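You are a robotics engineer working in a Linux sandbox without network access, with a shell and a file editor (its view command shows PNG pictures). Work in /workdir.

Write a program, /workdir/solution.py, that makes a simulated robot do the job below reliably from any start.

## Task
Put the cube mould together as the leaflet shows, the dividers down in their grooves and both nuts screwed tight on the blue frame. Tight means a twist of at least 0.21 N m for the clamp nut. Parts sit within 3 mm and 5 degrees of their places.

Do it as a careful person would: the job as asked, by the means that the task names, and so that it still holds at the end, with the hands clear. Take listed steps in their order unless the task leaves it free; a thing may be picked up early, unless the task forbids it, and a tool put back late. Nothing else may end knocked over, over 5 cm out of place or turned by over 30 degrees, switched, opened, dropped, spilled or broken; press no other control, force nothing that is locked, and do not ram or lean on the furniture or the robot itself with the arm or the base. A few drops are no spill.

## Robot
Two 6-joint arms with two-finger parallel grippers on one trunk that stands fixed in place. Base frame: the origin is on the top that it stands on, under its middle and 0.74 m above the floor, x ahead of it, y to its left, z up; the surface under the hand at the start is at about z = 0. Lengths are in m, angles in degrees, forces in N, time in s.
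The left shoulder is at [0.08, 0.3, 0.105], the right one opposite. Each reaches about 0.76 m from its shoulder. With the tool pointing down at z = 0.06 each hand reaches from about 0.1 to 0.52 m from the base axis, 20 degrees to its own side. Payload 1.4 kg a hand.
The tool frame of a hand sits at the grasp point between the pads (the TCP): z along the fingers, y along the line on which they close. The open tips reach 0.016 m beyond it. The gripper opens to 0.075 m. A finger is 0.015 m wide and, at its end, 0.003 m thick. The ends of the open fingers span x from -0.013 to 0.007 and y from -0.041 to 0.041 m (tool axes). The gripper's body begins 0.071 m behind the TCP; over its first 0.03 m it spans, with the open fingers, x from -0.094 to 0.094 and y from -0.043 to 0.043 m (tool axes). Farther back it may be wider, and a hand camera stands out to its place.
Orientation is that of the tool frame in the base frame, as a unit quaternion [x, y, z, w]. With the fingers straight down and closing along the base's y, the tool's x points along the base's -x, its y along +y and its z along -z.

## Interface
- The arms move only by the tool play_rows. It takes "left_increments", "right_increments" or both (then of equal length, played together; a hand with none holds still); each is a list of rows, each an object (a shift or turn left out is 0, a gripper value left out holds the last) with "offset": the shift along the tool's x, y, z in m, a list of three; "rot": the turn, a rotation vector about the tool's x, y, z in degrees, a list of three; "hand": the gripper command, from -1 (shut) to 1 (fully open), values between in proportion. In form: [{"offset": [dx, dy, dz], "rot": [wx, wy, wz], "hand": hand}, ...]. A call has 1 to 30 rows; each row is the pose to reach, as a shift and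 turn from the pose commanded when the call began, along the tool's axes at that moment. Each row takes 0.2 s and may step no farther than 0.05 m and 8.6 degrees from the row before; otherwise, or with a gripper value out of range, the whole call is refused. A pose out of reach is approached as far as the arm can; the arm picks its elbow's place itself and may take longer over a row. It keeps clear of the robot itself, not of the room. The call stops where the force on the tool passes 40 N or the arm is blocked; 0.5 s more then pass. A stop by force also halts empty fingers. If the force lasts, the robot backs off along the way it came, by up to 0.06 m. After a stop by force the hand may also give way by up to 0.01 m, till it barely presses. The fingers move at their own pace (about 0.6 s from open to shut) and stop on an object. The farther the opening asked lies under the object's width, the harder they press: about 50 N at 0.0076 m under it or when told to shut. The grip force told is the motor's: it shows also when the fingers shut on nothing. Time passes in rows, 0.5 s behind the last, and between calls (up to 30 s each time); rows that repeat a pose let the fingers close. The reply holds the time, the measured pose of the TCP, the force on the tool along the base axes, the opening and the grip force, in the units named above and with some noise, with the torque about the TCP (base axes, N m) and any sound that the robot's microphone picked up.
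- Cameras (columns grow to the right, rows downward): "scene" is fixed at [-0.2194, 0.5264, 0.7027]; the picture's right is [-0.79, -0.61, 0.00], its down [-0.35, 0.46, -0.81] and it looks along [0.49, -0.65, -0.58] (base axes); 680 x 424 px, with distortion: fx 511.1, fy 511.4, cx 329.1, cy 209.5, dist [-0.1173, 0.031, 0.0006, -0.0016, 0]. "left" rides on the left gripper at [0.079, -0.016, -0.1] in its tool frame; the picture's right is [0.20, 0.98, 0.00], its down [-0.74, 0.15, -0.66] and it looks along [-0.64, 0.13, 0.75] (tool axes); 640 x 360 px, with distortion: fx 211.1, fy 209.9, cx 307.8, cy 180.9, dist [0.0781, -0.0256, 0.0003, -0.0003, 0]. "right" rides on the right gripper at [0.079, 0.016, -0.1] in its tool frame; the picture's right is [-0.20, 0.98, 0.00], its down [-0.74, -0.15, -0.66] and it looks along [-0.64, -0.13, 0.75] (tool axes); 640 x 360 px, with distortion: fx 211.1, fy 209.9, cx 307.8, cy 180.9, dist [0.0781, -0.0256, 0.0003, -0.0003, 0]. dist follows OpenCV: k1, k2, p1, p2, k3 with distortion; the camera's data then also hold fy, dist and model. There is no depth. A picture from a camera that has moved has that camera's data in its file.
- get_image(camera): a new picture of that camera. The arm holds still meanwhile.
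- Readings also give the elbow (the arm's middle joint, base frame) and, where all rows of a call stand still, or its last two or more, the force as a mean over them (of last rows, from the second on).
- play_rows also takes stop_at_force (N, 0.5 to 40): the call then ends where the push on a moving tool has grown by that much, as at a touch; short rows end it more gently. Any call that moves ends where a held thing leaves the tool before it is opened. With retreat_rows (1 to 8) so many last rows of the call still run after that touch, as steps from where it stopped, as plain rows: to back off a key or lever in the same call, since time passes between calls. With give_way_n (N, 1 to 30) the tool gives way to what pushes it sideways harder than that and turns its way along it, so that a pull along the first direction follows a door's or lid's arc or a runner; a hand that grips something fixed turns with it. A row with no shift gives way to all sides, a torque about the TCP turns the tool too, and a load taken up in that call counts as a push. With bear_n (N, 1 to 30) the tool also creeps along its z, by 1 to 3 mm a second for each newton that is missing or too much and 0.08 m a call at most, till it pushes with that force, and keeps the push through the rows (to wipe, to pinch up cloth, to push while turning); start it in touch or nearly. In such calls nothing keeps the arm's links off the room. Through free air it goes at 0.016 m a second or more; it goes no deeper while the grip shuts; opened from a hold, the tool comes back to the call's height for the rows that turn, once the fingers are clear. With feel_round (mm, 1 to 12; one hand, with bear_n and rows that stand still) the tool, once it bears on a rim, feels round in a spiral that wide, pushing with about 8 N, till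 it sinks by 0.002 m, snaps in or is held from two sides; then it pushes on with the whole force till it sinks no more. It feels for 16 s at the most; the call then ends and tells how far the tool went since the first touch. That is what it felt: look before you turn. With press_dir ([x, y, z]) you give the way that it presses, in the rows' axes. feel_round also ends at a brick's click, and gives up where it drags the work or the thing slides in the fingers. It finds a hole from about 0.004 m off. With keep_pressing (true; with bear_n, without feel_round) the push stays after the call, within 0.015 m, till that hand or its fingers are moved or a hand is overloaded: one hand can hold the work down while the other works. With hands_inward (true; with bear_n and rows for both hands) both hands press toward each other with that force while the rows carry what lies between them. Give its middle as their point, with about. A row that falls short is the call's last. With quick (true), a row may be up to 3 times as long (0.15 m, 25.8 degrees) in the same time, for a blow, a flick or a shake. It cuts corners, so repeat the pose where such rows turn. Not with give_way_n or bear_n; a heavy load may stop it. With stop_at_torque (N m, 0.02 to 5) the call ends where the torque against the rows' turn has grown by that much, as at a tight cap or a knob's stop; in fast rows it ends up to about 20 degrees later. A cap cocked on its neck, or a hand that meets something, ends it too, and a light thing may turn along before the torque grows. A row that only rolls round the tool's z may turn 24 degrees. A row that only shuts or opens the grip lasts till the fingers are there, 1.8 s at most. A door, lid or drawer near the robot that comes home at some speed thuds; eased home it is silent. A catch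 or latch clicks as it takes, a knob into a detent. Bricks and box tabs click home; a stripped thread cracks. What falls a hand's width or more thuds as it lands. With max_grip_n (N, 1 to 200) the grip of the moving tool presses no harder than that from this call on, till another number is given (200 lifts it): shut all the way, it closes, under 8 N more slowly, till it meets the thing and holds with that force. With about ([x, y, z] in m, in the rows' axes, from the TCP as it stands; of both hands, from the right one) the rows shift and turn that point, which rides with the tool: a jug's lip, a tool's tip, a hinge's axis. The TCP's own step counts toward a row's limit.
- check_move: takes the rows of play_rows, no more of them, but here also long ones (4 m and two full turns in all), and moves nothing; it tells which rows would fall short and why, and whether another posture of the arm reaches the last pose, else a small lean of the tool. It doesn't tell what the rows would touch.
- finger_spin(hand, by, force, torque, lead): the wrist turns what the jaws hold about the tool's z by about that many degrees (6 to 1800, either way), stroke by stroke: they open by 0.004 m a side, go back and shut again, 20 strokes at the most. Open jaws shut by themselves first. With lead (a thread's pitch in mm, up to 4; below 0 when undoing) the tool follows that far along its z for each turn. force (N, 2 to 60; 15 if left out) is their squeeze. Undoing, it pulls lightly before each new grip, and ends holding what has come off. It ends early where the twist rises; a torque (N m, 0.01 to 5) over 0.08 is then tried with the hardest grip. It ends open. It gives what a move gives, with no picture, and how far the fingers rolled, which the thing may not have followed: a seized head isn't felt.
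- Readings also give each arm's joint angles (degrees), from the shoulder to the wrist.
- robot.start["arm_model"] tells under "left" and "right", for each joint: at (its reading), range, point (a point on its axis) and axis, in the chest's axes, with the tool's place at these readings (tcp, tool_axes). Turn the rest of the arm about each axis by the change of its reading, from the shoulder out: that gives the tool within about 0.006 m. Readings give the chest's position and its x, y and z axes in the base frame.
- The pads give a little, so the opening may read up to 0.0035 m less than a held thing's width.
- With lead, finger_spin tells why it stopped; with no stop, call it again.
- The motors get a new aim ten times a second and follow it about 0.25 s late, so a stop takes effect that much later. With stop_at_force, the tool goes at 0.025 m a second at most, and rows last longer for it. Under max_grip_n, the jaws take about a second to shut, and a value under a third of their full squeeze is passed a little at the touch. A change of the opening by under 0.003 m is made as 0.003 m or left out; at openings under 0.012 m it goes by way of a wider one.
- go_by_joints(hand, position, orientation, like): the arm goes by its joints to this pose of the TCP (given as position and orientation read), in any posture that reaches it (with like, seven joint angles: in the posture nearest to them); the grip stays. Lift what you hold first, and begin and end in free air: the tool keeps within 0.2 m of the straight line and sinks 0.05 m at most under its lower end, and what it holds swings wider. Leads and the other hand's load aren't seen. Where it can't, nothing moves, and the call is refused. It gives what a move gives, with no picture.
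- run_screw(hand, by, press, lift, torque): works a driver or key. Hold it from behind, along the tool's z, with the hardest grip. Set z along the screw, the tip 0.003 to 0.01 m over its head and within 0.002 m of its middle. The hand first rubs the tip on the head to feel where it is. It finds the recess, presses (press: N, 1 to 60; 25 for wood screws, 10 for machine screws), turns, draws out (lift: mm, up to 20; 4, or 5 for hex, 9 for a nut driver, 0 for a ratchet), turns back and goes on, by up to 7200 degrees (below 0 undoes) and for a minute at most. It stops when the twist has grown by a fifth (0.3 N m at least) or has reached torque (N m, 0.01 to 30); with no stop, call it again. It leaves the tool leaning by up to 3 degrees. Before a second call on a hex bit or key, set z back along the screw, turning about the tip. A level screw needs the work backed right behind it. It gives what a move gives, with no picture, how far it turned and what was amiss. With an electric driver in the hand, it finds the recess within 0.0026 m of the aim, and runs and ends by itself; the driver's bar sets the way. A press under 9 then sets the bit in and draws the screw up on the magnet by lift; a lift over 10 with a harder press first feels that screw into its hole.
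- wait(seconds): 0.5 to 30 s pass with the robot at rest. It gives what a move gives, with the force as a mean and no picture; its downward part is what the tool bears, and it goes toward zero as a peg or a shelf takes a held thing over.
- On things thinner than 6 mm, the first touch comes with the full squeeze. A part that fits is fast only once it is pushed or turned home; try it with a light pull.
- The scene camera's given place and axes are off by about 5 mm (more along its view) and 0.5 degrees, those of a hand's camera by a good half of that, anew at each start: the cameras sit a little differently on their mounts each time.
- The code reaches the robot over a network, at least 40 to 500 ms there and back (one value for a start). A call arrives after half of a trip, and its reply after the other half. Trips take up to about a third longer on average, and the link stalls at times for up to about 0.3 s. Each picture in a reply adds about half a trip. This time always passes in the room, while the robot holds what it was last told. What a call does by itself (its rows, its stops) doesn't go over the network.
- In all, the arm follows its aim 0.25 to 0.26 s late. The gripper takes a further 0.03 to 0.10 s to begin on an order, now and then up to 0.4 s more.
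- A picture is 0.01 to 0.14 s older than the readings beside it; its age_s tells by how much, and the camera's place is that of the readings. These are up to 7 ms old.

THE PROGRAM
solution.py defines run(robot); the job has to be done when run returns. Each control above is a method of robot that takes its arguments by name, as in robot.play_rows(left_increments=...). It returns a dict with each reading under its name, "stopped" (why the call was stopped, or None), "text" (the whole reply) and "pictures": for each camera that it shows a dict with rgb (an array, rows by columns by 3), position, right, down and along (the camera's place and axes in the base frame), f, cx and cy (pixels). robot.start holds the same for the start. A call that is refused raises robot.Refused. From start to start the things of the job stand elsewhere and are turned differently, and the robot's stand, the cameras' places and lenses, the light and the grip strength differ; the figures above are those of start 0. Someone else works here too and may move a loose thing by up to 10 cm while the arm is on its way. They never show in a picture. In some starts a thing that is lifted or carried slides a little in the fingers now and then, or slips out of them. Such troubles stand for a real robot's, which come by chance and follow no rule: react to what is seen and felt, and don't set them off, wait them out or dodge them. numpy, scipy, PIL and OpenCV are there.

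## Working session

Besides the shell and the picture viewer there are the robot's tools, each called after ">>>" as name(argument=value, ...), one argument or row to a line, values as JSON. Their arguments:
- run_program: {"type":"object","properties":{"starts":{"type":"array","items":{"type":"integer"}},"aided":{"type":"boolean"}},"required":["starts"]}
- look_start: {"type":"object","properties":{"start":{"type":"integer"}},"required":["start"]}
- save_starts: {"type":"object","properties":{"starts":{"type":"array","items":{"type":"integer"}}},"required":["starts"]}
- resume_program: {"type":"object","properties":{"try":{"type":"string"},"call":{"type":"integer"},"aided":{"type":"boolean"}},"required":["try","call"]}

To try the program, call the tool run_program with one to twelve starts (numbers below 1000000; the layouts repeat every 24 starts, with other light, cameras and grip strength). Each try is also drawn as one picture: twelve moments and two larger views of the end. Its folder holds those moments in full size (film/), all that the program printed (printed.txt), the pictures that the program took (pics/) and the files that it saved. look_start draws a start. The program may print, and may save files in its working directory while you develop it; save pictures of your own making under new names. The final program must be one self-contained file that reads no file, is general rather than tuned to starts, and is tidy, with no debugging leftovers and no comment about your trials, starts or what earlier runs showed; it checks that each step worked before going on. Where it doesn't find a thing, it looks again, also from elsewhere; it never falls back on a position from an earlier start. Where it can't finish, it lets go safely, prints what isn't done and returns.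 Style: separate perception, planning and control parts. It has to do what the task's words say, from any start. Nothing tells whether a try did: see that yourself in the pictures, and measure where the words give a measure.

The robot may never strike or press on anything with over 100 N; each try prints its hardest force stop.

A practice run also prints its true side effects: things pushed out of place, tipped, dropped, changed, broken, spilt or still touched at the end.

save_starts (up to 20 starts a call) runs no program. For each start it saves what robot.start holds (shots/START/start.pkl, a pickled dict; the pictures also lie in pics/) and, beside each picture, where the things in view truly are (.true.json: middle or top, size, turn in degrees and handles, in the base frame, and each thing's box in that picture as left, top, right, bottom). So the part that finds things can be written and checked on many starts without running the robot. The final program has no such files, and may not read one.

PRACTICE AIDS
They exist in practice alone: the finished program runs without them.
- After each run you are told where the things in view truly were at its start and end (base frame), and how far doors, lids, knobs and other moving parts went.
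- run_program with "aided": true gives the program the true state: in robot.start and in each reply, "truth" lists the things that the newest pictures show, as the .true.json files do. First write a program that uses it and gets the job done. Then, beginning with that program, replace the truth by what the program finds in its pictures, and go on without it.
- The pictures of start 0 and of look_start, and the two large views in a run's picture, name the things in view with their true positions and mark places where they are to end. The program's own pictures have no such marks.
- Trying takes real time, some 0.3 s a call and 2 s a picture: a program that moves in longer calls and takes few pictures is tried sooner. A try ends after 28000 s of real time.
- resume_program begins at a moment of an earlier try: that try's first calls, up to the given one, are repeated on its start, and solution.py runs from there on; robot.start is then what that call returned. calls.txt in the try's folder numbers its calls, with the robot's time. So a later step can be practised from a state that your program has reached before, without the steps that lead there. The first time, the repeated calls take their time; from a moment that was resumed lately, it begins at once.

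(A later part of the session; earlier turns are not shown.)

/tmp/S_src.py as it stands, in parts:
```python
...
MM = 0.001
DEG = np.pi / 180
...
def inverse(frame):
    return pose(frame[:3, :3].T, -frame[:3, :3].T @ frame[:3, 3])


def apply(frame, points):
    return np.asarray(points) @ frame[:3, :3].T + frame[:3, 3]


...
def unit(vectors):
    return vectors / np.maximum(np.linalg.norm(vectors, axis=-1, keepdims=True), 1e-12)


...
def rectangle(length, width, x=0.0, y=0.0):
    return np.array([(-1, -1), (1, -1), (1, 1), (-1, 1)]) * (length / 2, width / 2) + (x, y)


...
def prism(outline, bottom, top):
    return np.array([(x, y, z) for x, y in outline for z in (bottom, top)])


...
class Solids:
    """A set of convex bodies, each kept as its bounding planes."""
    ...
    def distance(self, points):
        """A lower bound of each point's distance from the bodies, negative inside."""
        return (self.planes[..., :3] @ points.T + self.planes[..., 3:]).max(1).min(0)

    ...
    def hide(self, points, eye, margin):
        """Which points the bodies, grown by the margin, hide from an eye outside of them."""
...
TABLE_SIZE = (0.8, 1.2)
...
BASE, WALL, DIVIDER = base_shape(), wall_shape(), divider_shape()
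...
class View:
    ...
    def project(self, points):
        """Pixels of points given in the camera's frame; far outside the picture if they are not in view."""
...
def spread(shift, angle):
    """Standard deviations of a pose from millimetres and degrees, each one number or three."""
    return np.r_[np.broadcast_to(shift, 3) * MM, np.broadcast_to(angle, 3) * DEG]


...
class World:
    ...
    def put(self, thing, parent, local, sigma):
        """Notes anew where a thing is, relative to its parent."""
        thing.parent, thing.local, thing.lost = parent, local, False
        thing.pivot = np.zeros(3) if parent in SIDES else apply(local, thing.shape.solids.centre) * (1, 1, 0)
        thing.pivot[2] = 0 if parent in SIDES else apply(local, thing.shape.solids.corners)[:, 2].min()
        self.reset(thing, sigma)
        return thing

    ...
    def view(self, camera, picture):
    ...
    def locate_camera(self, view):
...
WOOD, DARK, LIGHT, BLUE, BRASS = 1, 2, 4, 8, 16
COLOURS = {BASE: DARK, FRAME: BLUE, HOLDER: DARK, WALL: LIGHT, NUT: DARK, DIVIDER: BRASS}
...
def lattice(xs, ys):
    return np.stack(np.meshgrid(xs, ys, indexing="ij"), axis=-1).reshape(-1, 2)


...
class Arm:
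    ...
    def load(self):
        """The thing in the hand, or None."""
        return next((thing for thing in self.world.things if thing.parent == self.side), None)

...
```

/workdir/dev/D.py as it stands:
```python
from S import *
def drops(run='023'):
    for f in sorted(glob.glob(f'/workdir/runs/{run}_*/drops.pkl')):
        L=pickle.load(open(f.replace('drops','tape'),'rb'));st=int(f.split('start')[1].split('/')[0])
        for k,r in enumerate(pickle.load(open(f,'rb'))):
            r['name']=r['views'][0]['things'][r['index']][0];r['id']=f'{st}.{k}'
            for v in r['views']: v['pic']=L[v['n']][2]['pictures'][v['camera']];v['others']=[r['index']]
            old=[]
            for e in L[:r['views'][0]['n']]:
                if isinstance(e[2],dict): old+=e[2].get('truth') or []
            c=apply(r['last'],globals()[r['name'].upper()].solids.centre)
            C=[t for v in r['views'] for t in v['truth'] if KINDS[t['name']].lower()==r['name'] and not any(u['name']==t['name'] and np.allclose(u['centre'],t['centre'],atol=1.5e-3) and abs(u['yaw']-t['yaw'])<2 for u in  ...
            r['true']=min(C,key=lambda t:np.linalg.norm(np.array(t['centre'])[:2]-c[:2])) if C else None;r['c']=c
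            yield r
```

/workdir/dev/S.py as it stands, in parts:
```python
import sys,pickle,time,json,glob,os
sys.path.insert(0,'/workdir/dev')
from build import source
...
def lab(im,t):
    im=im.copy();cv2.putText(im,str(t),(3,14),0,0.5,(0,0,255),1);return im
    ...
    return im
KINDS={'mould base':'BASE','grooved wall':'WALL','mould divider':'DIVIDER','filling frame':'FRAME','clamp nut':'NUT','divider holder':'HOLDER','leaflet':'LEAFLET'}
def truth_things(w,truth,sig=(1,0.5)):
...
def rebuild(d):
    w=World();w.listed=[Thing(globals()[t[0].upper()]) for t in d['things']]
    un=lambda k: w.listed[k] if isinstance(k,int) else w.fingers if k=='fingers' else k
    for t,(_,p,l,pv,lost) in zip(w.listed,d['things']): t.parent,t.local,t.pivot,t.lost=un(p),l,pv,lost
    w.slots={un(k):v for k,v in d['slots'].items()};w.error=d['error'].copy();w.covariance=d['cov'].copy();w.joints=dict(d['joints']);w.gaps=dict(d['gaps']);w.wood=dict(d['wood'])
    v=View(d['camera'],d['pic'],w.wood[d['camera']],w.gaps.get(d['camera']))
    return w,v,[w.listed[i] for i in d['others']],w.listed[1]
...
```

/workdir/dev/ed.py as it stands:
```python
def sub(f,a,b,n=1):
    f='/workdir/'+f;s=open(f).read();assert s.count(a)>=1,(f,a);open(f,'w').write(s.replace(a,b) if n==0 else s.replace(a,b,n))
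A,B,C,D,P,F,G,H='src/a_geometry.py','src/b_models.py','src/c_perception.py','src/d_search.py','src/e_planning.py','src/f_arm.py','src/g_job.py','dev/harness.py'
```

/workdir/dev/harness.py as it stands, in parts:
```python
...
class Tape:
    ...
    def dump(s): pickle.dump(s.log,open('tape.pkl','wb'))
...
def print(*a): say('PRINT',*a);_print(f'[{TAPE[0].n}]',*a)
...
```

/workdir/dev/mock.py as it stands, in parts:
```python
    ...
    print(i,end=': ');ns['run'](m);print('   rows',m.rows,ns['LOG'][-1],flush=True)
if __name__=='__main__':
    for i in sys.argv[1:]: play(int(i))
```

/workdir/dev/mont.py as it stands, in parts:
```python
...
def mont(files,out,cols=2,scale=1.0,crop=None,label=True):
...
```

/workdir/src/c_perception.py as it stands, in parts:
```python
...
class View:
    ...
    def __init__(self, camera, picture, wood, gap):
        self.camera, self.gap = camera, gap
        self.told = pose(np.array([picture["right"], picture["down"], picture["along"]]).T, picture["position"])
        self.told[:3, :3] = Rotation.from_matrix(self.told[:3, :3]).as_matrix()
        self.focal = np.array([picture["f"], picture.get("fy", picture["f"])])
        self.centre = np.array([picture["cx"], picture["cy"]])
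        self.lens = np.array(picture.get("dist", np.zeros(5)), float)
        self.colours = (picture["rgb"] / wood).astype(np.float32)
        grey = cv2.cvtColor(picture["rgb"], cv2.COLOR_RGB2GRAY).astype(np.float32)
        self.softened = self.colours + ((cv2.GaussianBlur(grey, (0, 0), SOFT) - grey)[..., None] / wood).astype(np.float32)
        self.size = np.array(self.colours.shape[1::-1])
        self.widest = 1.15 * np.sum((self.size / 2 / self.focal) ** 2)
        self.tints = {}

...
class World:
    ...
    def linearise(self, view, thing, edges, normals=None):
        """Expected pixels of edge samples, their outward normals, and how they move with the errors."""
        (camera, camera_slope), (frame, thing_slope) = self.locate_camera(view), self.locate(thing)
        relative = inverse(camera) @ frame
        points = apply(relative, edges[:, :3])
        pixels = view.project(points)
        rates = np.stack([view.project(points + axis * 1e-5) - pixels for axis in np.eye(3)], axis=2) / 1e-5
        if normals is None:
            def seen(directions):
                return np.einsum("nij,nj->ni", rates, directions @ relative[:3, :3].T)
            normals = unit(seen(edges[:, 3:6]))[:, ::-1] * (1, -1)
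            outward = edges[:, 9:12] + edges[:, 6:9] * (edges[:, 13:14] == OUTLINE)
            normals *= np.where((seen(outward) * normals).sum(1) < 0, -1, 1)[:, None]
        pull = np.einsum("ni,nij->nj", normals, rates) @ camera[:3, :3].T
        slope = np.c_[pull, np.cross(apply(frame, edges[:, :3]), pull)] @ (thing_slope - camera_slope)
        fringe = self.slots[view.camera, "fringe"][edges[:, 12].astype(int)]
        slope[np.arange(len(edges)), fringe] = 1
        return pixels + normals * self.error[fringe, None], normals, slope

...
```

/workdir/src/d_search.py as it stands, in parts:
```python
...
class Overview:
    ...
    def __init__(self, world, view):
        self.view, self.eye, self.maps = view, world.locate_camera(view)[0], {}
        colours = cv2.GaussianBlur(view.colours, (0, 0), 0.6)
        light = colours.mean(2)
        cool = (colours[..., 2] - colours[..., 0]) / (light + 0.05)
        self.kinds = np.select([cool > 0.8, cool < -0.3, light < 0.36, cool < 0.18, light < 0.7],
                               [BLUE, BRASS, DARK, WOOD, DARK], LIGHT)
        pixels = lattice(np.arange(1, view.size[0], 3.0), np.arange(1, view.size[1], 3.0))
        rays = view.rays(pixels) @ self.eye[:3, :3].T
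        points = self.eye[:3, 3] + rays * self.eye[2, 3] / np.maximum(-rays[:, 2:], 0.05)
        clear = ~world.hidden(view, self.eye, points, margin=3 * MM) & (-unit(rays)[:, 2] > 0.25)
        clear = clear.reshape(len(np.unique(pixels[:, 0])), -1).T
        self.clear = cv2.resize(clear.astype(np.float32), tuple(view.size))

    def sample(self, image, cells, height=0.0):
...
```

View /workdir/pics/m.png

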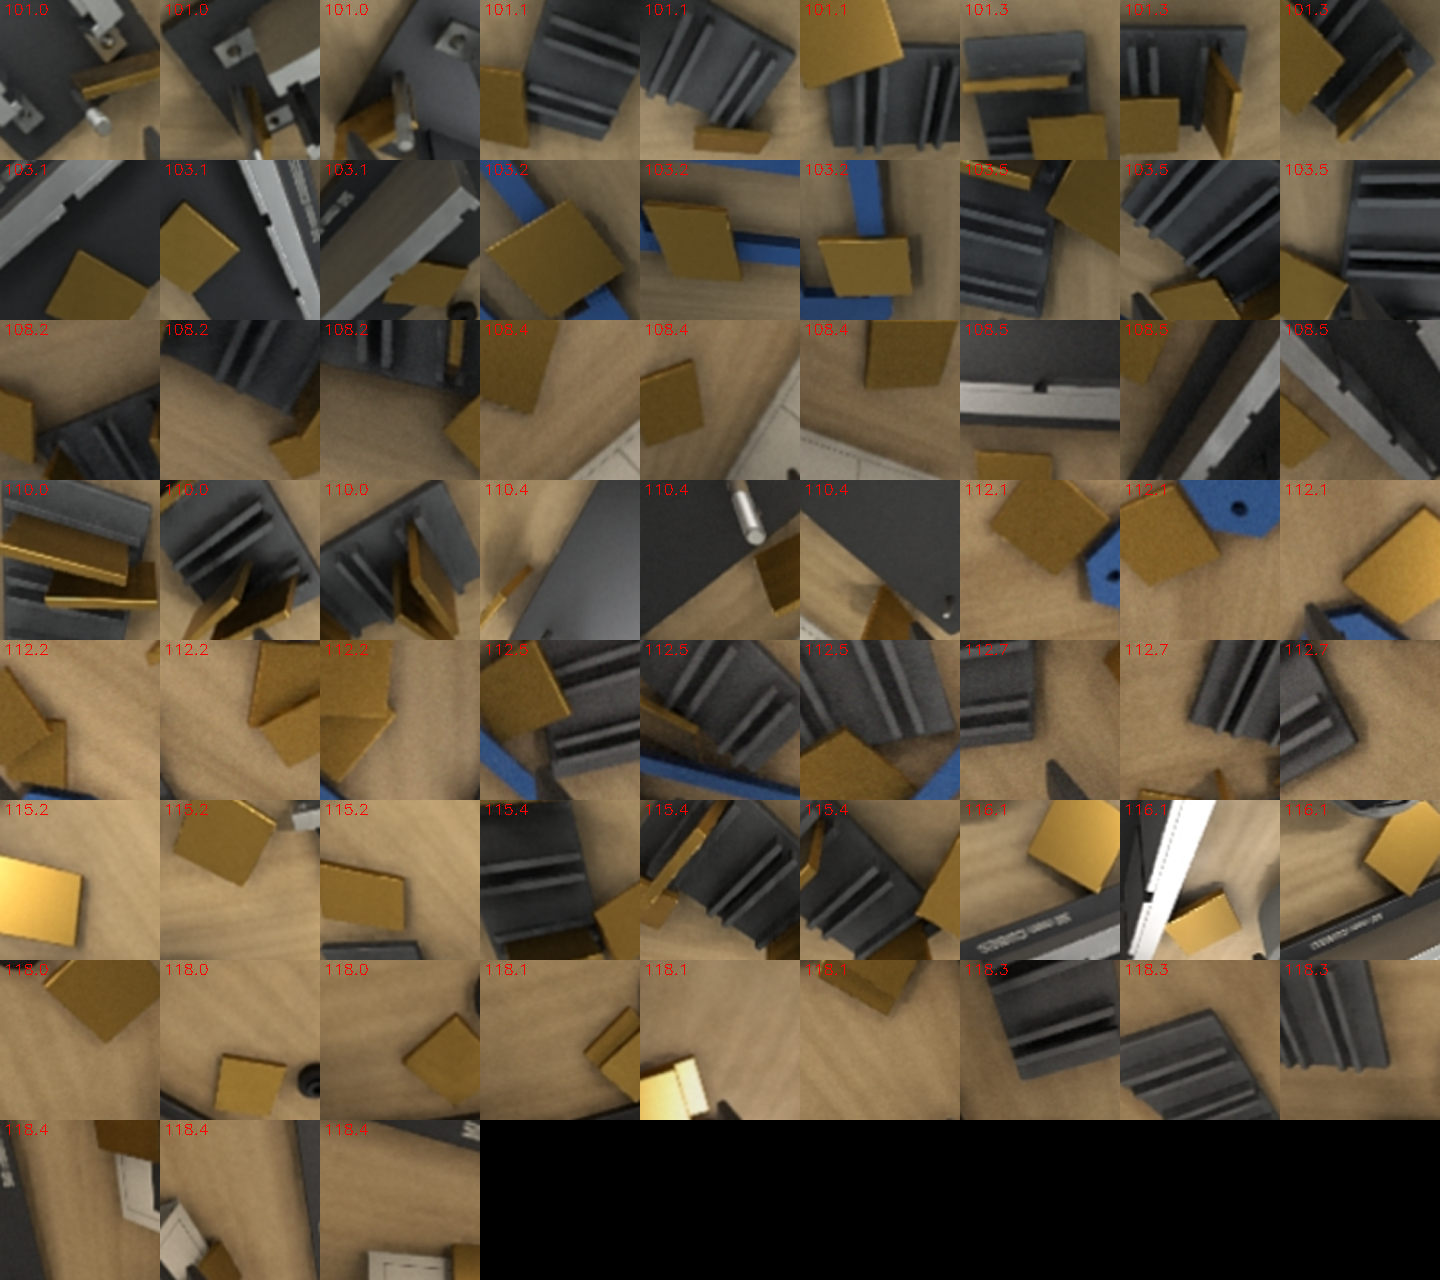

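View /workdir/pics/m2.png

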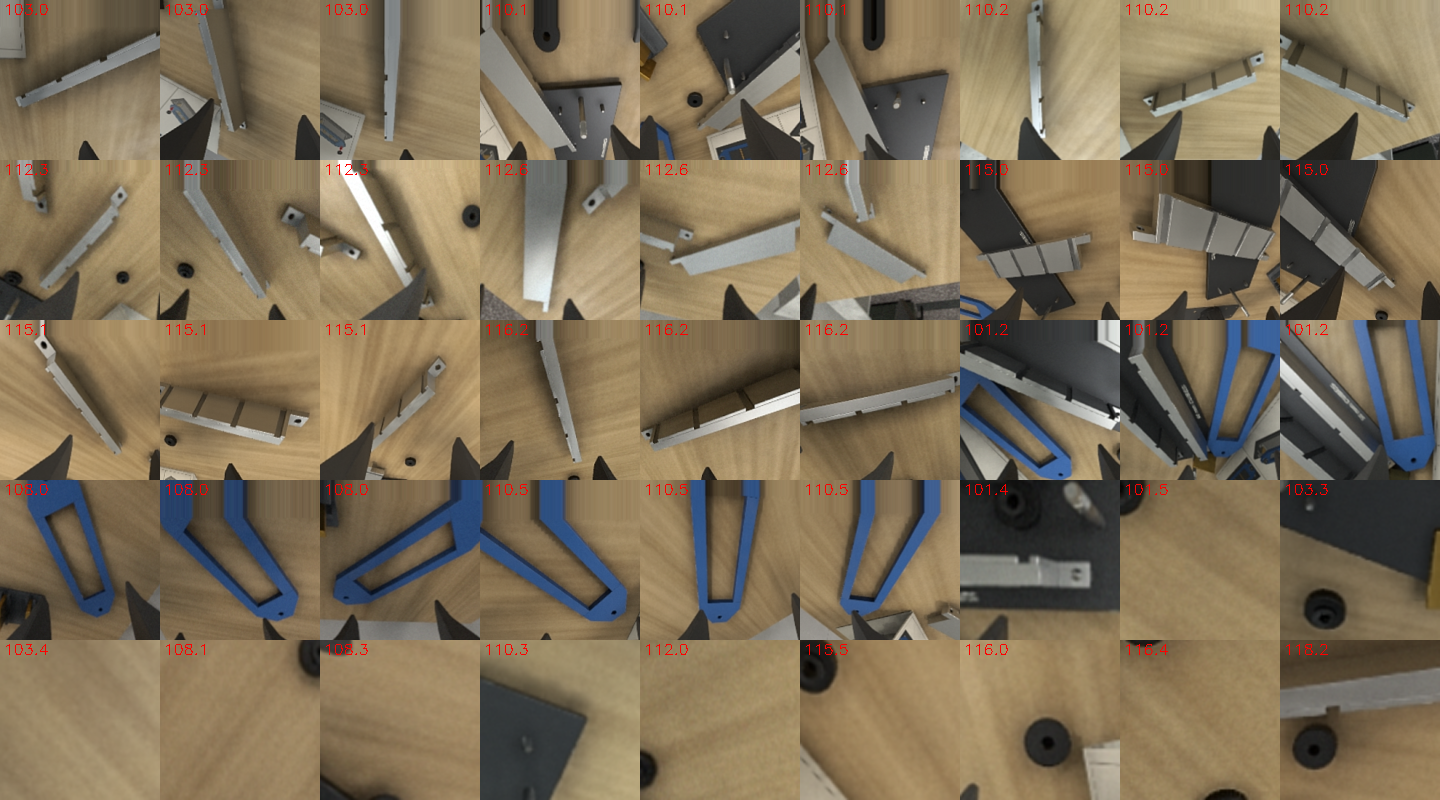

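```bash
cd /workdir; export OMP_NUM_THREADS=1; python3 - <<'E'
import sys;sys.path.insert(0,'dev')
from ed import *
sub('dev/D.py',"for e in L[:r['views'][0]['n']]:","rel=max(n for n,e in enumerate(L[:r['views'][0]['n']]) if e[0]=='play_rows' and abs(list(e[1].values())[0][0].get('hand',0)-0.6)<1e-6)\n            for e in L[:rel]:")
E
cat > /tmp/a3.py <<'E'
import sys;sys.path.insert(0,'/workdir/dev')
from D import *
ims={}
for r in drops():
    t=r['true'];print(r['id'],r['name'][0],t and (t['centre'][2],t['tilt'],round(float(np.linalg.norm(np.array(t['centre'])[:2]-r['c'][:2]))*1000)),end=' | ')
    for d in r['views'][:2 if r['name']!='divider' else 3]:
        w,v,_,_=rebuild(d);p=v.project(apply(inverse(w.locate_camera(v)[0]),[t['centre'] if t else r['c']*(1,1,0)]))[0]
        h=45 if r['name']=='divider' else 25 if r['name']=='nut' else 110
        col=cv2.GaussianBlur(v.colours,(0,0),0.6);light=col.mean(2);cool=(col[...,2]-col[...,0])/(light+.05)
        e={'divider':(-cool-0.2)/0.2,'nut':(0.25-light)/0.15,'wall':(cool-0.2)/0.2,'frame':(cool-.8)/.3}[r['name']]
        e=cv2.cvtColor((np.clip(e,-1,1)*127+128).astype(np.uint8),cv2.COLOR_GRAY2BGR)
        cut=lambda im:cv2.resize(cv2.getRectSubPix(np.ascontiguousarray(im),(2*h,2*h),tuple(p.clip(0,640).astype(float))),(110,110),interpolation=cv2.INTER_CUBIC)
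        ims.setdefault(r['name'],[]).append(np.vstack([lab(cut(d['pic']['rgb'][:,:,::-1]),r['id']),cut(e)]))
mont(ims['divider'][::2]+ims['wall'][::2]+ims['nut'],'/workdir/pics/m.png',13)
E
python3 /tmp/a3.py
```

```text
101.0 d (0.037, 0, 26) | 101.1 d (0.014, 120, 44) | 101.2 f (0.013, 5, 69) | 101.3 d (0.025, 90, 43) | 101.4 n (0.02, 180, 29) | 101.5 n (0.008, 180, 62) | 103.0 w (0.025, 0, 12) | 103.1 d (0.015, 90, 43) | 103.2 d (0.015, 90, 10) | 103.3 n (0.008, 180, 50) | 103.4 n (0.008, 180, 89) | 103.5 d (0.009, 93, 57) | 108.0 f (0.006, 0, 2) | 108.1 n (0.008, 180, 71) | 108.2 d (0.008, 103, 63) | 108.3 n (0.013, 47, 79) | 108.4 d (0.003, 90, 40) | 108.5 d (0.003, 90, 66) | 110.0 d (0.035, 0, 23) | 110.1 w (0.017, 98, 56) | 110.2 w (0.025, 0, 8) | 110.3 n (0.008, 180, 70) | 110.4 d (0.028, 90, 45) | 110.5 f (0.006, 0, 10) | 112.0 n (0.008, 180, 76) | 112.1 d (0.003, 90, 26) | 112.2 d (0.003, 90, 45) | 112.3 w (0.025, 0, 13) | 112.4 f (0.01, 2, 15) | 112.5 d (0.016, 90, 35) | 112.6 w (0.008, 90, 32) | 112.7 d (0.028, 90, 79) | 115.0 w (0.02, 90, 35) | 115.1 w (0.025, 0, 24) | 115.2 d (0.003, 90, 31) | 115.3 f (0.028, 15, 13) | 115.4 d (0.035, 11, 37) | 115.5 n (0.008, 180, 51) | 116.0 n (0.008, 0, 20) | 116.1 d (0.009, 79, 39) | 116.2 w (0.025, 0, 1) | 116.3 f (0.019, 6, 15) | 116.4 n (0.008, 180, 59) | 118.0 d (0.003, 90, 45) | 118.1 d (0.003, 90, 56) | 118.2 n (0.008, 0, 35) | 118.3 d (0.003, 90, 97) | 118.4 d (0.025, 90, 70) | 
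```

View /workdir/pics/m.png

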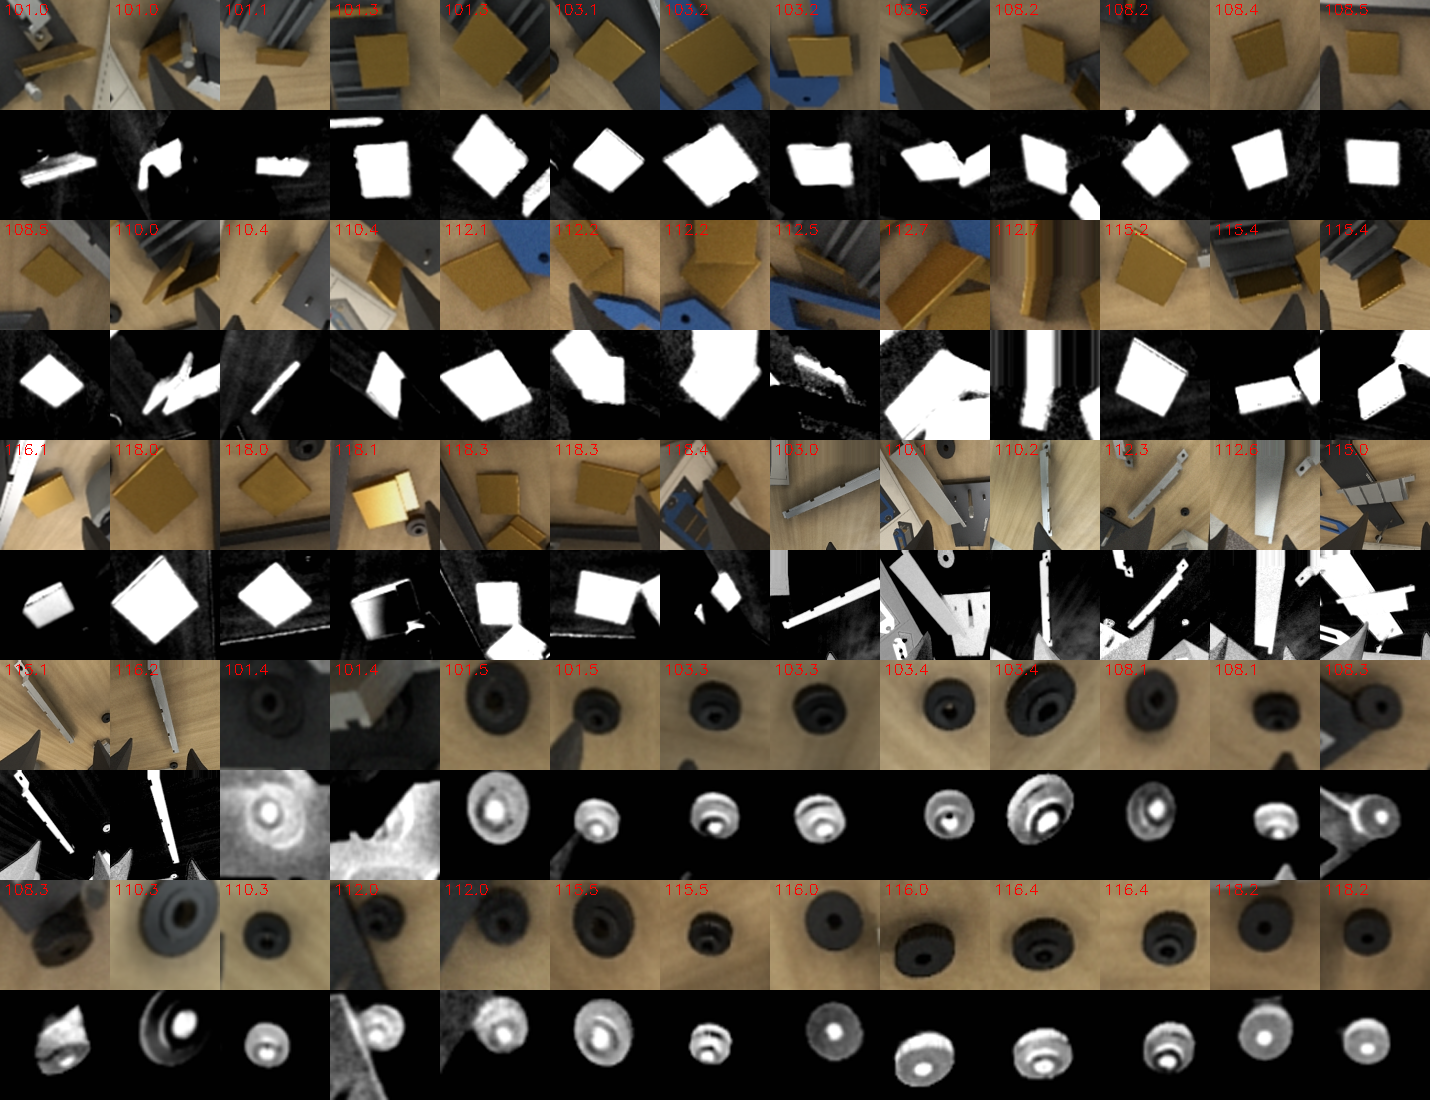

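```bash
cd /workdir; export OMP_NUM_THREADS=1; cat > src/d_tfallen.py <<'E'
# ======================================================================================
# Perception: a thing that has fallen and may lie in any way
# ======================================================================================

LEVELS = (0.0, 0.009, 0.02, 0.035, 0.055, 0.09)
DIRECTIONS = unit(np.random.default_rng(0).normal(size=(400, 3)))
# Each round of the search: poses kept, steps, tries in a step, longest move, points on the thing, blur.
ROUNDS = ((120, 10, 6, 0.014, 100, 2.5), (30, 15, 10, 0.007, 250, 1.5), (8, 25, 16, 0.003, 700, 0.7))


@functools.cache
def skin(shape, count):
    """Points spread evenly over a thing, their normals as long as their areas, and the DIRECTIONS they show from."""
    hulls = [ConvexHull(body) for body in shape.solids.bodies]
    corners = np.vstack([hull.points[hull.simplices] for hull in hulls])
    areas = np.linalg.norm(np.cross(corners[:, 1] - corners[:, 0], corners[:, 2] - corners[:, 0]), axis=1) / 2
    marks = (np.arange(count) + 0.5) / count * areas.sum()
    faces = np.searchsorted(areas.cumsum(), marks)
    out, across = np.sqrt((areas.cumsum()[faces] - marks) / areas[faces]), np.arange(count) * 0.618034 % 1
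    points = np.einsum("ni,nij->nj", np.c_[1 - out, out * (1 - across), out * across], corners[faces])
    normals = np.vstack([hull.equations[:, :3] for hull in hulls])[faces]
    shown = np.array([~shape.solids.hide(points + normals * 0.1 * MM, direction, 0.0) for direction in DIRECTIONS])
    return points, normals * areas.sum() / count, shown


class Sight(Overview):
    """What one picture tells of a kind of thing: 1 where its colour shows unexplained, and -1 where it cannot be."""

    def __init__(self, world, view, shape):
        super().__init__(world, view)
        self.shape = shape
        others = [thing for thing in world.things if COLOURS.get(thing.shape, COLOURS[shape]) != COLOURS[shape]]
        explained = world.hidden(view, self.eye, self.spots(0.0), others, 2.5 * MM)
        explained |= world.table.distance(self.spots(0.0)) > 0
        facing = np.where(self.kinds & COLOURS[shape], 1 - self.image(explained), view.glare - 1.0)
        mirroring = np.where((self.kinds == WOOD) & (view.colours.mean(2) > 0.8), -1.0, 0.0) if shape is WALL else facing
        self.signs = np.float32(np.dstack([facing, mirroring]))
        self.cover = self.image(np.max([np.where(world.hidden(view, self.eye, self.spots(level)), level, -0.01)
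                                        for level in LEVELS], axis=0))
        self.blurred = functools.cache(lambda blur: np.dstack([cv2.GaussianBlur(self.signs, (0, 0), blur), self.cover]))

    def support(self, frames, count, blur):
        """For each pose, the sum of the signs over the area that the thing would show in, and that area."""
        points, normals, shown = skin(self.shape, count)
        relative = inverse(self.eye) @ frames
        seen = points @ relative[:, :3, :3].swapaxes(1, 2) + relative[:, None, :3, 3]
        normals = normals @ relative[:, :3, :3].swapaxes(1, 2)
        pixels = self.view.project(seen.reshape(-1, 3)).reshape(len(frames), -1, 2).astype(np.float32)
        facing, mirroring, cover = cv2.remap(self.blurred(blur), pixels, None, cv2.INTER_LINEAR,
                                             borderValue=(0, 0, 1)).transpose(2, 0, 1)
        up, slant = self.eye[2, :3], -np.einsum("fni,fni->fn", seen, normals)
        towards = -np.einsum("fi,fij->fj", seen.mean(1), relative[:, :3, :3])
        areas = np.maximum(slant, 0) / np.maximum(seen[..., 2], 0.05) ** 3 * self.view.focal.prod()
        areas *= shown[(towards @ DIRECTIONS.T).argmax(1)] & (seen @ up + self.eye[2, 3] > cover)
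        skyward = seen @ up + 2 * slant * (normals @ up) / (normals[0, 0] @ normals[0, 0]) > 0
        return np.array([(areas * np.where(skyward, facing, mirroring)).sum(1), areas.sum(1)])

    def guesses(self, random, count):
        """Poses that put some point of the thing where its colour shows; half of them lie square to the table."""
        signs = np.where(self.cover < LEVELS[-1], self.blurred(2.5)[..., 0], 0)
        rows, columns = np.nonzero(signs > 0.3)
        if not len(rows):
            return np.zeros((0, 4, 4))
        rays = self.view.rays(random.choice(np.c_[columns, rows], count)) @ self.eye[:3, :3].T
        spots = self.eye[:3, 3] + rays * (random.uniform(0, 0.06, (count, 1)) - self.eye[2, 3]) / rays[:, 2:]
        tilts = Rotation.create_group("O")[random.integers(0, 24, count)].as_rotvec()
        tilts += random.normal(0, 0.4, (count, 3)) * random.integers(0, 2, (count, 1))
        frames = np.tile(np.eye(4), (count, 1, 1))
        frames[:, :3, :3] = (Rotation.from_rotvec(np.outer(random.uniform(-np.pi, np.pi, count), Z))
                             * Rotation.from_rotvec(tilts)).as_matrix()
        frames[:, :3, 3] = spots - np.einsum("nij,nj->ni", frames[:, :3, :3], random.choice(skin(self.shape, 100)[0], count))
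        return frames


def above_table(shape, frames):
    frames[:, 2, 3] -= np.minimum((frames[:, 2, :3] @ shape.solids.corners.T).min(1) + frames[:, 2, 3], 0)
    return frames


def jiggled(shape, frames, longest, random):
    """The poses, each moved a little along or about some of the thing's own axes."""
    moves = random.normal(size=(len(frames), 6)) * (random.random((len(frames), 6)) < 0.5)
    moves *= longest * random.uniform(0.1, 1, (len(frames), 1)) / 2
    half = shape.solids.high - shape.solids.centre
    steps = np.tile(np.eye(4), (len(frames), 1, 1))
    steps[:, :3, :3] = Rotation.from_rotvec(1.5 * moves[:, 3:] / np.sqrt(half @ half - half ** 2)).as_matrix()
    steps[:, :3, 3] = moves[:, :3] + shape.solids.centre - steps[:, :3, :3] @ shape.solids.centre
    return above_table(shape, frames @ steps)


def find_fallen(sights):
    """The pose that explains the most of the pictures' unexplained colour, or None if none does so well."""
    shape, random = sights[0].shape, np.random.default_rng(0)
    frames = above_table(shape, np.vstack([sight.guesses(random, 1500) for sight in sights]))
    if not len(frames):
        return None
    for kept, steps, tries, longest, *detail in ROUNDS:
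        def rate(poses):
            return sum(sight.support(poses, *detail)[0] for sight in sights)
        frames = frames[np.argsort(-rate(frames))[:kept]]
        for _ in range(steps):
            trials = jiggled(shape, np.repeat(frames, tries, axis=0), longest, random).reshape(-1, tries, 4, 4)
            trials[:, 0] = frames
            frames = trials[np.arange(len(frames)), rate(trials.reshape(-1, 4, 4)).reshape(-1, tries).argmax(1)]
    return frames[rate(frames).argmax()]
E
python3 - <<'E'
import sys;sys.path.insert(0,'dev')
from ed import *
sub(D,"""        pixels = lattice(np.arange(1, view.size[0], 3.0), np.arange(1, view.size[1], 3.0))
        rays = view.rays(pixels) @ self.eye[:3, :3].T
        points = self.eye[:3, 3] + rays * self.eye[2, 3] / np.maximum(-rays[:, 2:], 0.05)
        clear = ~world.hidden(view, self.eye, points, margin=3 * MM) & (-unit(rays)[:, 2] > 0.25)
        clear = clear.reshape(len(np.unique(pixels[:, 0])), -1).T
        self.clear = cv2.resize(clear.astype(np.float32), tuple(view.size))
""","""        self.grid = [(np.arange(size // 3) + 0.5) * size / (size // 3) - 0.5 for size in view.size]
        self.rays = view.rays(lattice(*self.grid)) @ self.eye[:3, :3].T
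        hidden = world.hidden(view, self.eye, self.spots(0.0), margin=3 * MM)
        self.clear = self.image(~hidden & (-unit(self.rays)[:, 2] > 0.25))

    def spots(self, height):
        \"\"\"Where the rays of a grid of pixels meet a level plane.\"\"\"
        return self.eye[:3, 3] + self.rays * (self.eye[2, 3] - height) / np.maximum(-self.rays[:, 2:], 0.05)

    def image(self, values):
        \"\"\"An image from values on that grid.\"\"\"
        return cv2.resize(np.float32(values).reshape(len(self.grid[0]), -1).T, tuple(self.view.size))
""")
sub(C,"        grey = cv2.cvtColor","        self.glare = picture[\"rgb\"][..., 0] >= 245\n        grey = cv2.cvtColor")
sub('dev/D.py',"def drops(","TABLES=pickle.load(open('/workdir/dev/tables.pkl','rb'))\ndef drops(")
E
cat > dev/ff.py <<'E'
import sys;sys.path.insert(0,'/workdir/dev')
from D import *
def wire(im,s,shape,F,col=(0,255,0),k=1):
    for b in shape.solids.bodies:
        p=s.view.project(apply(inverse(s.eye)@F,b))
        if np.abs(p).max()<3000: cv2.polylines(im,[cv2.convexHull((((p+.5)*k-.5)*16).astype(np.int32))],True,col,1,cv2.LINE_AA,4)
def sights_of(r,found):
    S=[]
    for d in r['views']:
        w,v,(t,),_=rebuild(d);w.table=Solids([apply(TABLES[int(r['id'].split('.')[0])%24],prism(rectangle(*TABLE_SIZE),-1,2))])
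        for i,F in found.items():
            if w.listed[i].lost and i!=r['index']: w.put(w.listed[i],None,F,spread(1,1))
        S.append(Sight(w,v,t.shape))
    return S,w,t
if __name__=='__main__':
    part=int(sys.argv[1]);ims=[];st=None;res={}
    R=list(drops());starts=sorted({r['id'].split('.')[0] for r in R})[part::2]
    for r in R:
        s=r['id'].split('.')[0]
        if s not in starts: continue
        if s!=st: found={};st=s
        t0=time.process_time();S,w,t=sights_of(r,found);t1=time.process_time();F=find_fallen(S);t2=time.process_time()
        T=r['true'];res[r['id']]=F
        if F is None: print(r['id'],r['name'],'none');continue
        found[r['index']]=F;c=apply(F,t.shape.solids.centre)
        b=next((u for u in r['views'][0]['truth'] if u['name']=='mould base'),None)
        e=(c-T['centre'])*1000;sup=np.array([x.support(F[None],700,.7)[:,0] for x in S])
        print(r['id'],r['name'][0],'e',e.round(0).astype(int),'tilt',round(np.arccos(F[2,2])/DEG),T['tilt'],'sh',(sup[:,0]/(sup[:,1]+1)).round(2),'A',sup[:,1].astype(int),f'{t1-t0:.0f}+{t2-t1:.0f}s',flush=True)
        for x,d in zip(S,r['views']):
            h=45 if r['name']=='divider' else 22 if r['name']=='nut' else 130;k=110/(2*h)
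            im=cv2.resize(np.ascontiguousarray(d['pic']['rgb'][:,:,::-1]),None,fx=k,fy=k,interpolation=cv2.INTER_AREA if k<1 else cv2.INTER_CUBIC);wire(im,x,t.shape,F,k=k)
            p=x.view.project(apply(inverse(x.eye),[c]))[0].clip(0,640)*k
            ims.append(lab(cv2.getRectSubPix(im,(110,110),tuple(p.astype(float))),r['id']))
    mont(ims,f'/workdir/pics/ff{part}.png',12);pickle.dump(res,open(f'/tmp/ff{part}.pkl','wb'))
E
(python3 dev/ff.py 0 > /tmp/ff0.txt 2>&1 & python3 dev/ff.py 1 > /tmp/ff1.txt 2>&1; wait); cat /tmp/ff0.txt /tmp/ff1.txt | sed 's/  */ /g'
```

```text
101.0 d e [ 0 -2 -4] tilt 99 0 sh [0.75 0.15 0.45] A [401 309 507] 1+2s
101.1 d e [-5 -6 1] tilt 60 120 sh [0.8 0.65 0.89] A [1527 558 3602] 1+1s
101.2 f e [-4 -1 2] tilt 175 5 sh [0.52 0.64 0.84] A [9120 5581 6812] 1+2s
101.3 d e [-4 -6 1] tilt 85 90 sh [0.86 0.87 0.86] A [1809 1461 2144] 1+2s
101.4 n e [118 -17 -7] tilt 37 180 sh [0.74 0. 0.76] A [305 0 264] 2+2s
101.5 n e [-5 -1 1] tilt 177 180 sh [0.84 0.57 0.91] A [ 743 286 1399] 1+1s
108.0 f e [ 1 -1 4] tilt 0 0 sh [0.83 0.8 0.84] A [ 7349 7620 10635] 1+2s
108.1 n e [-6 4 2] tilt 173 180 sh [0.75 0.6 0.7 ] A [496 317 477] 1+2s
108.2 d e [ 2 -1 0] tilt 102 103 sh [0.81 0.76 0.9 ] A [1225 892 1672] 1+1s
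108.3 n e [-3 0 -2] tilt 175 47 sh [0.61 0.6 0.59] A [352 560 410] 1+2s
108.4 d e [-3 3 1] tilt 87 90 sh [0.88 0.8 0.87] A [3247 1517 1895] 1+2s
108.5 d e [-2 2 0] tilt 90 90 sh [0.82 0.88 0.81] A [1514 2277 1226] 2+2s
112.0 n e [-10 0 0] tilt 179 180 sh [0.81 0.84 0.72] A [387 498 329] 1+1s
112.1 d e [-5 -5 0] tilt 90 90 sh [0.89 0.89 0.88] A [2352 2240 2721] 1+2s
112.2 d e [-19 -38 10] tilt 93 90 sh [0.51 0.52 0.58] A [1417 1130 3625] 1+2s
112.3 w e [-8 21 0] tilt 180 0 sh [0.56 0.53 0.58] A [6583 9558 8354] 1+2s
112.4 f e [-4 -4 3] tilt 178 2 sh [0.75 0.82 0.83] A [6222 8802 7285] 1+2s
112.5 d e [-6 -4 2] tilt 90 90 sh [ 0.85 -0.39 0.81] A [2016 742 2310] 1+2s
112.6 w e [-8 2 1] tilt 89 90 sh [0.94 0.67 0.67] A [8659 8214 6068] 1+2s
112.7 d e [ 7 -64 -24] tilt 89 90 sh [0.74 0.54 0.83] A [1738 663 2464] 1+2s
116.0 n e [7 6 5] tilt 174 0 sh [0.9 0.74 0.75] A [528 503 468] 1+2s
116.1 d e [ 6 5 -1] tilt 95 79 sh [0.91 0.72 0.66] A [2102 872 275] 2+2s
116.2 w e [-3 3 0] tilt 177 0 sh [0.89 0.32 0.67] A [ 6062 18633 10624] 1+1s
116.3 f e [ 8 -1 2] tilt 174 6 sh [0.83 0.82 0.8 ] A [ 7345 16727 10434] 1+2s
116.4 n e [5 7 1] tilt 174 180 sh [0.72 0.68 0.89] A [510 488 698] 1+2s
103.0 w e [-22 -3 1] tilt 179 0 sh [0.69 0.26 0.84] A [9247 8996 4358] 1+2s
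103.1 d e [-4 1 -3] tilt 88 90 sh [0.85 0.86 0.82] A [1755 1593 788] 1+1s
103.2 d e [-1 -2 0] tilt 84 90 sh [0.91 0.86 0.87] A [2531 1712 1488] 1+1s
103.3 n e [-3 0 0] tilt 179 180 sh [0.76 0.77 0.82] A [393 413 579] 1+2s
103.4 n e [-7 3 1] tilt 177 180 sh [0.7 0.81 0.59] A [447 738 308] 1+1s
103.5 d e [-3 -2 0] tilt 92 93 sh [0.87 0.76 0.83] A [2600 973 1501] 1+1s
110.0 d e [-4 1 -2] tilt 4 0 sh [0.52 0.22 0.71] A [1079 541 643] 1+1s
110.1 w e [-4 0 2] tilt 98 98 sh [0.69 0.57 0.72] A [11127 7647 7268] 1+2s
110.2 w e [257 -84 25] tilt 29 0 sh [-0.03 0.07 0.23] A [1436 639 3635] 1+2s
110.3 n e [-8 2 0] tilt 179 180 sh [0.91 0.67 0.83] A [1009 373 588] 1+1s
110.4 d e [-3 2 1] tilt 90 90 sh [0.51 0.85 0.66] A [ 290 1537 930] 1+2s
110.5 f e [-3 -1 2] tilt 179 0 sh [0.81 0.81 0.72] A [9335 5914 4990] 1+2s
115.0 w e [-5 0 0] tilt 89 90 sh [0.61 0.62 0.51] A [ 6840 11000 10556] 1+2s
115.1 w e [-12 -32 0] tilt 180 0 sh [0.46 0.15 0.48] A [ 4764 10785 3475] 1+2s
115.2 d e [-3 -3 0] tilt 90 90 sh [0.69 0.84 0.8 ] A [2261 2028 1578] 1+2s
115.3 f e [-2 -1 -4] tilt 167 15 sh [0.93 0.95 0.92] A [ 7135 14780 8663] 1+2s
115.4 d e [ 52 -37 -20] tilt 90 11 sh [0.87 0.8 0.86] A [1233 838 1965] 1+2s
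115.5 n e [-2 -4 2] tilt 173 180 sh [0.85 0.67 0.82] A [649 301 487] 1+2s
118.0 d e [-6 1 0] tilt 90 90 sh [0.85 0.81 0.84] A [2588 1129 1676] 1+2s
118.1 d e [ 6 17 28] tilt 79 90 sh [ 0.2 -0.46 0.12] A [ 306 271 2140] 1+2s
118.2 n e [-6 -1 1] tilt 176 0 sh [0.94 0.79 0.91] A [480 353 488] 1+1s
118.3 d e [-5 1 0] tilt 90 90 sh [0.85 0.97 0.81] A [1163 3242 1590] 1+1s
118.4 d e [ 6 2 -13] tilt 81 90 sh [0.31 0.11 0.14] A [771 225 749] 1+1s
```

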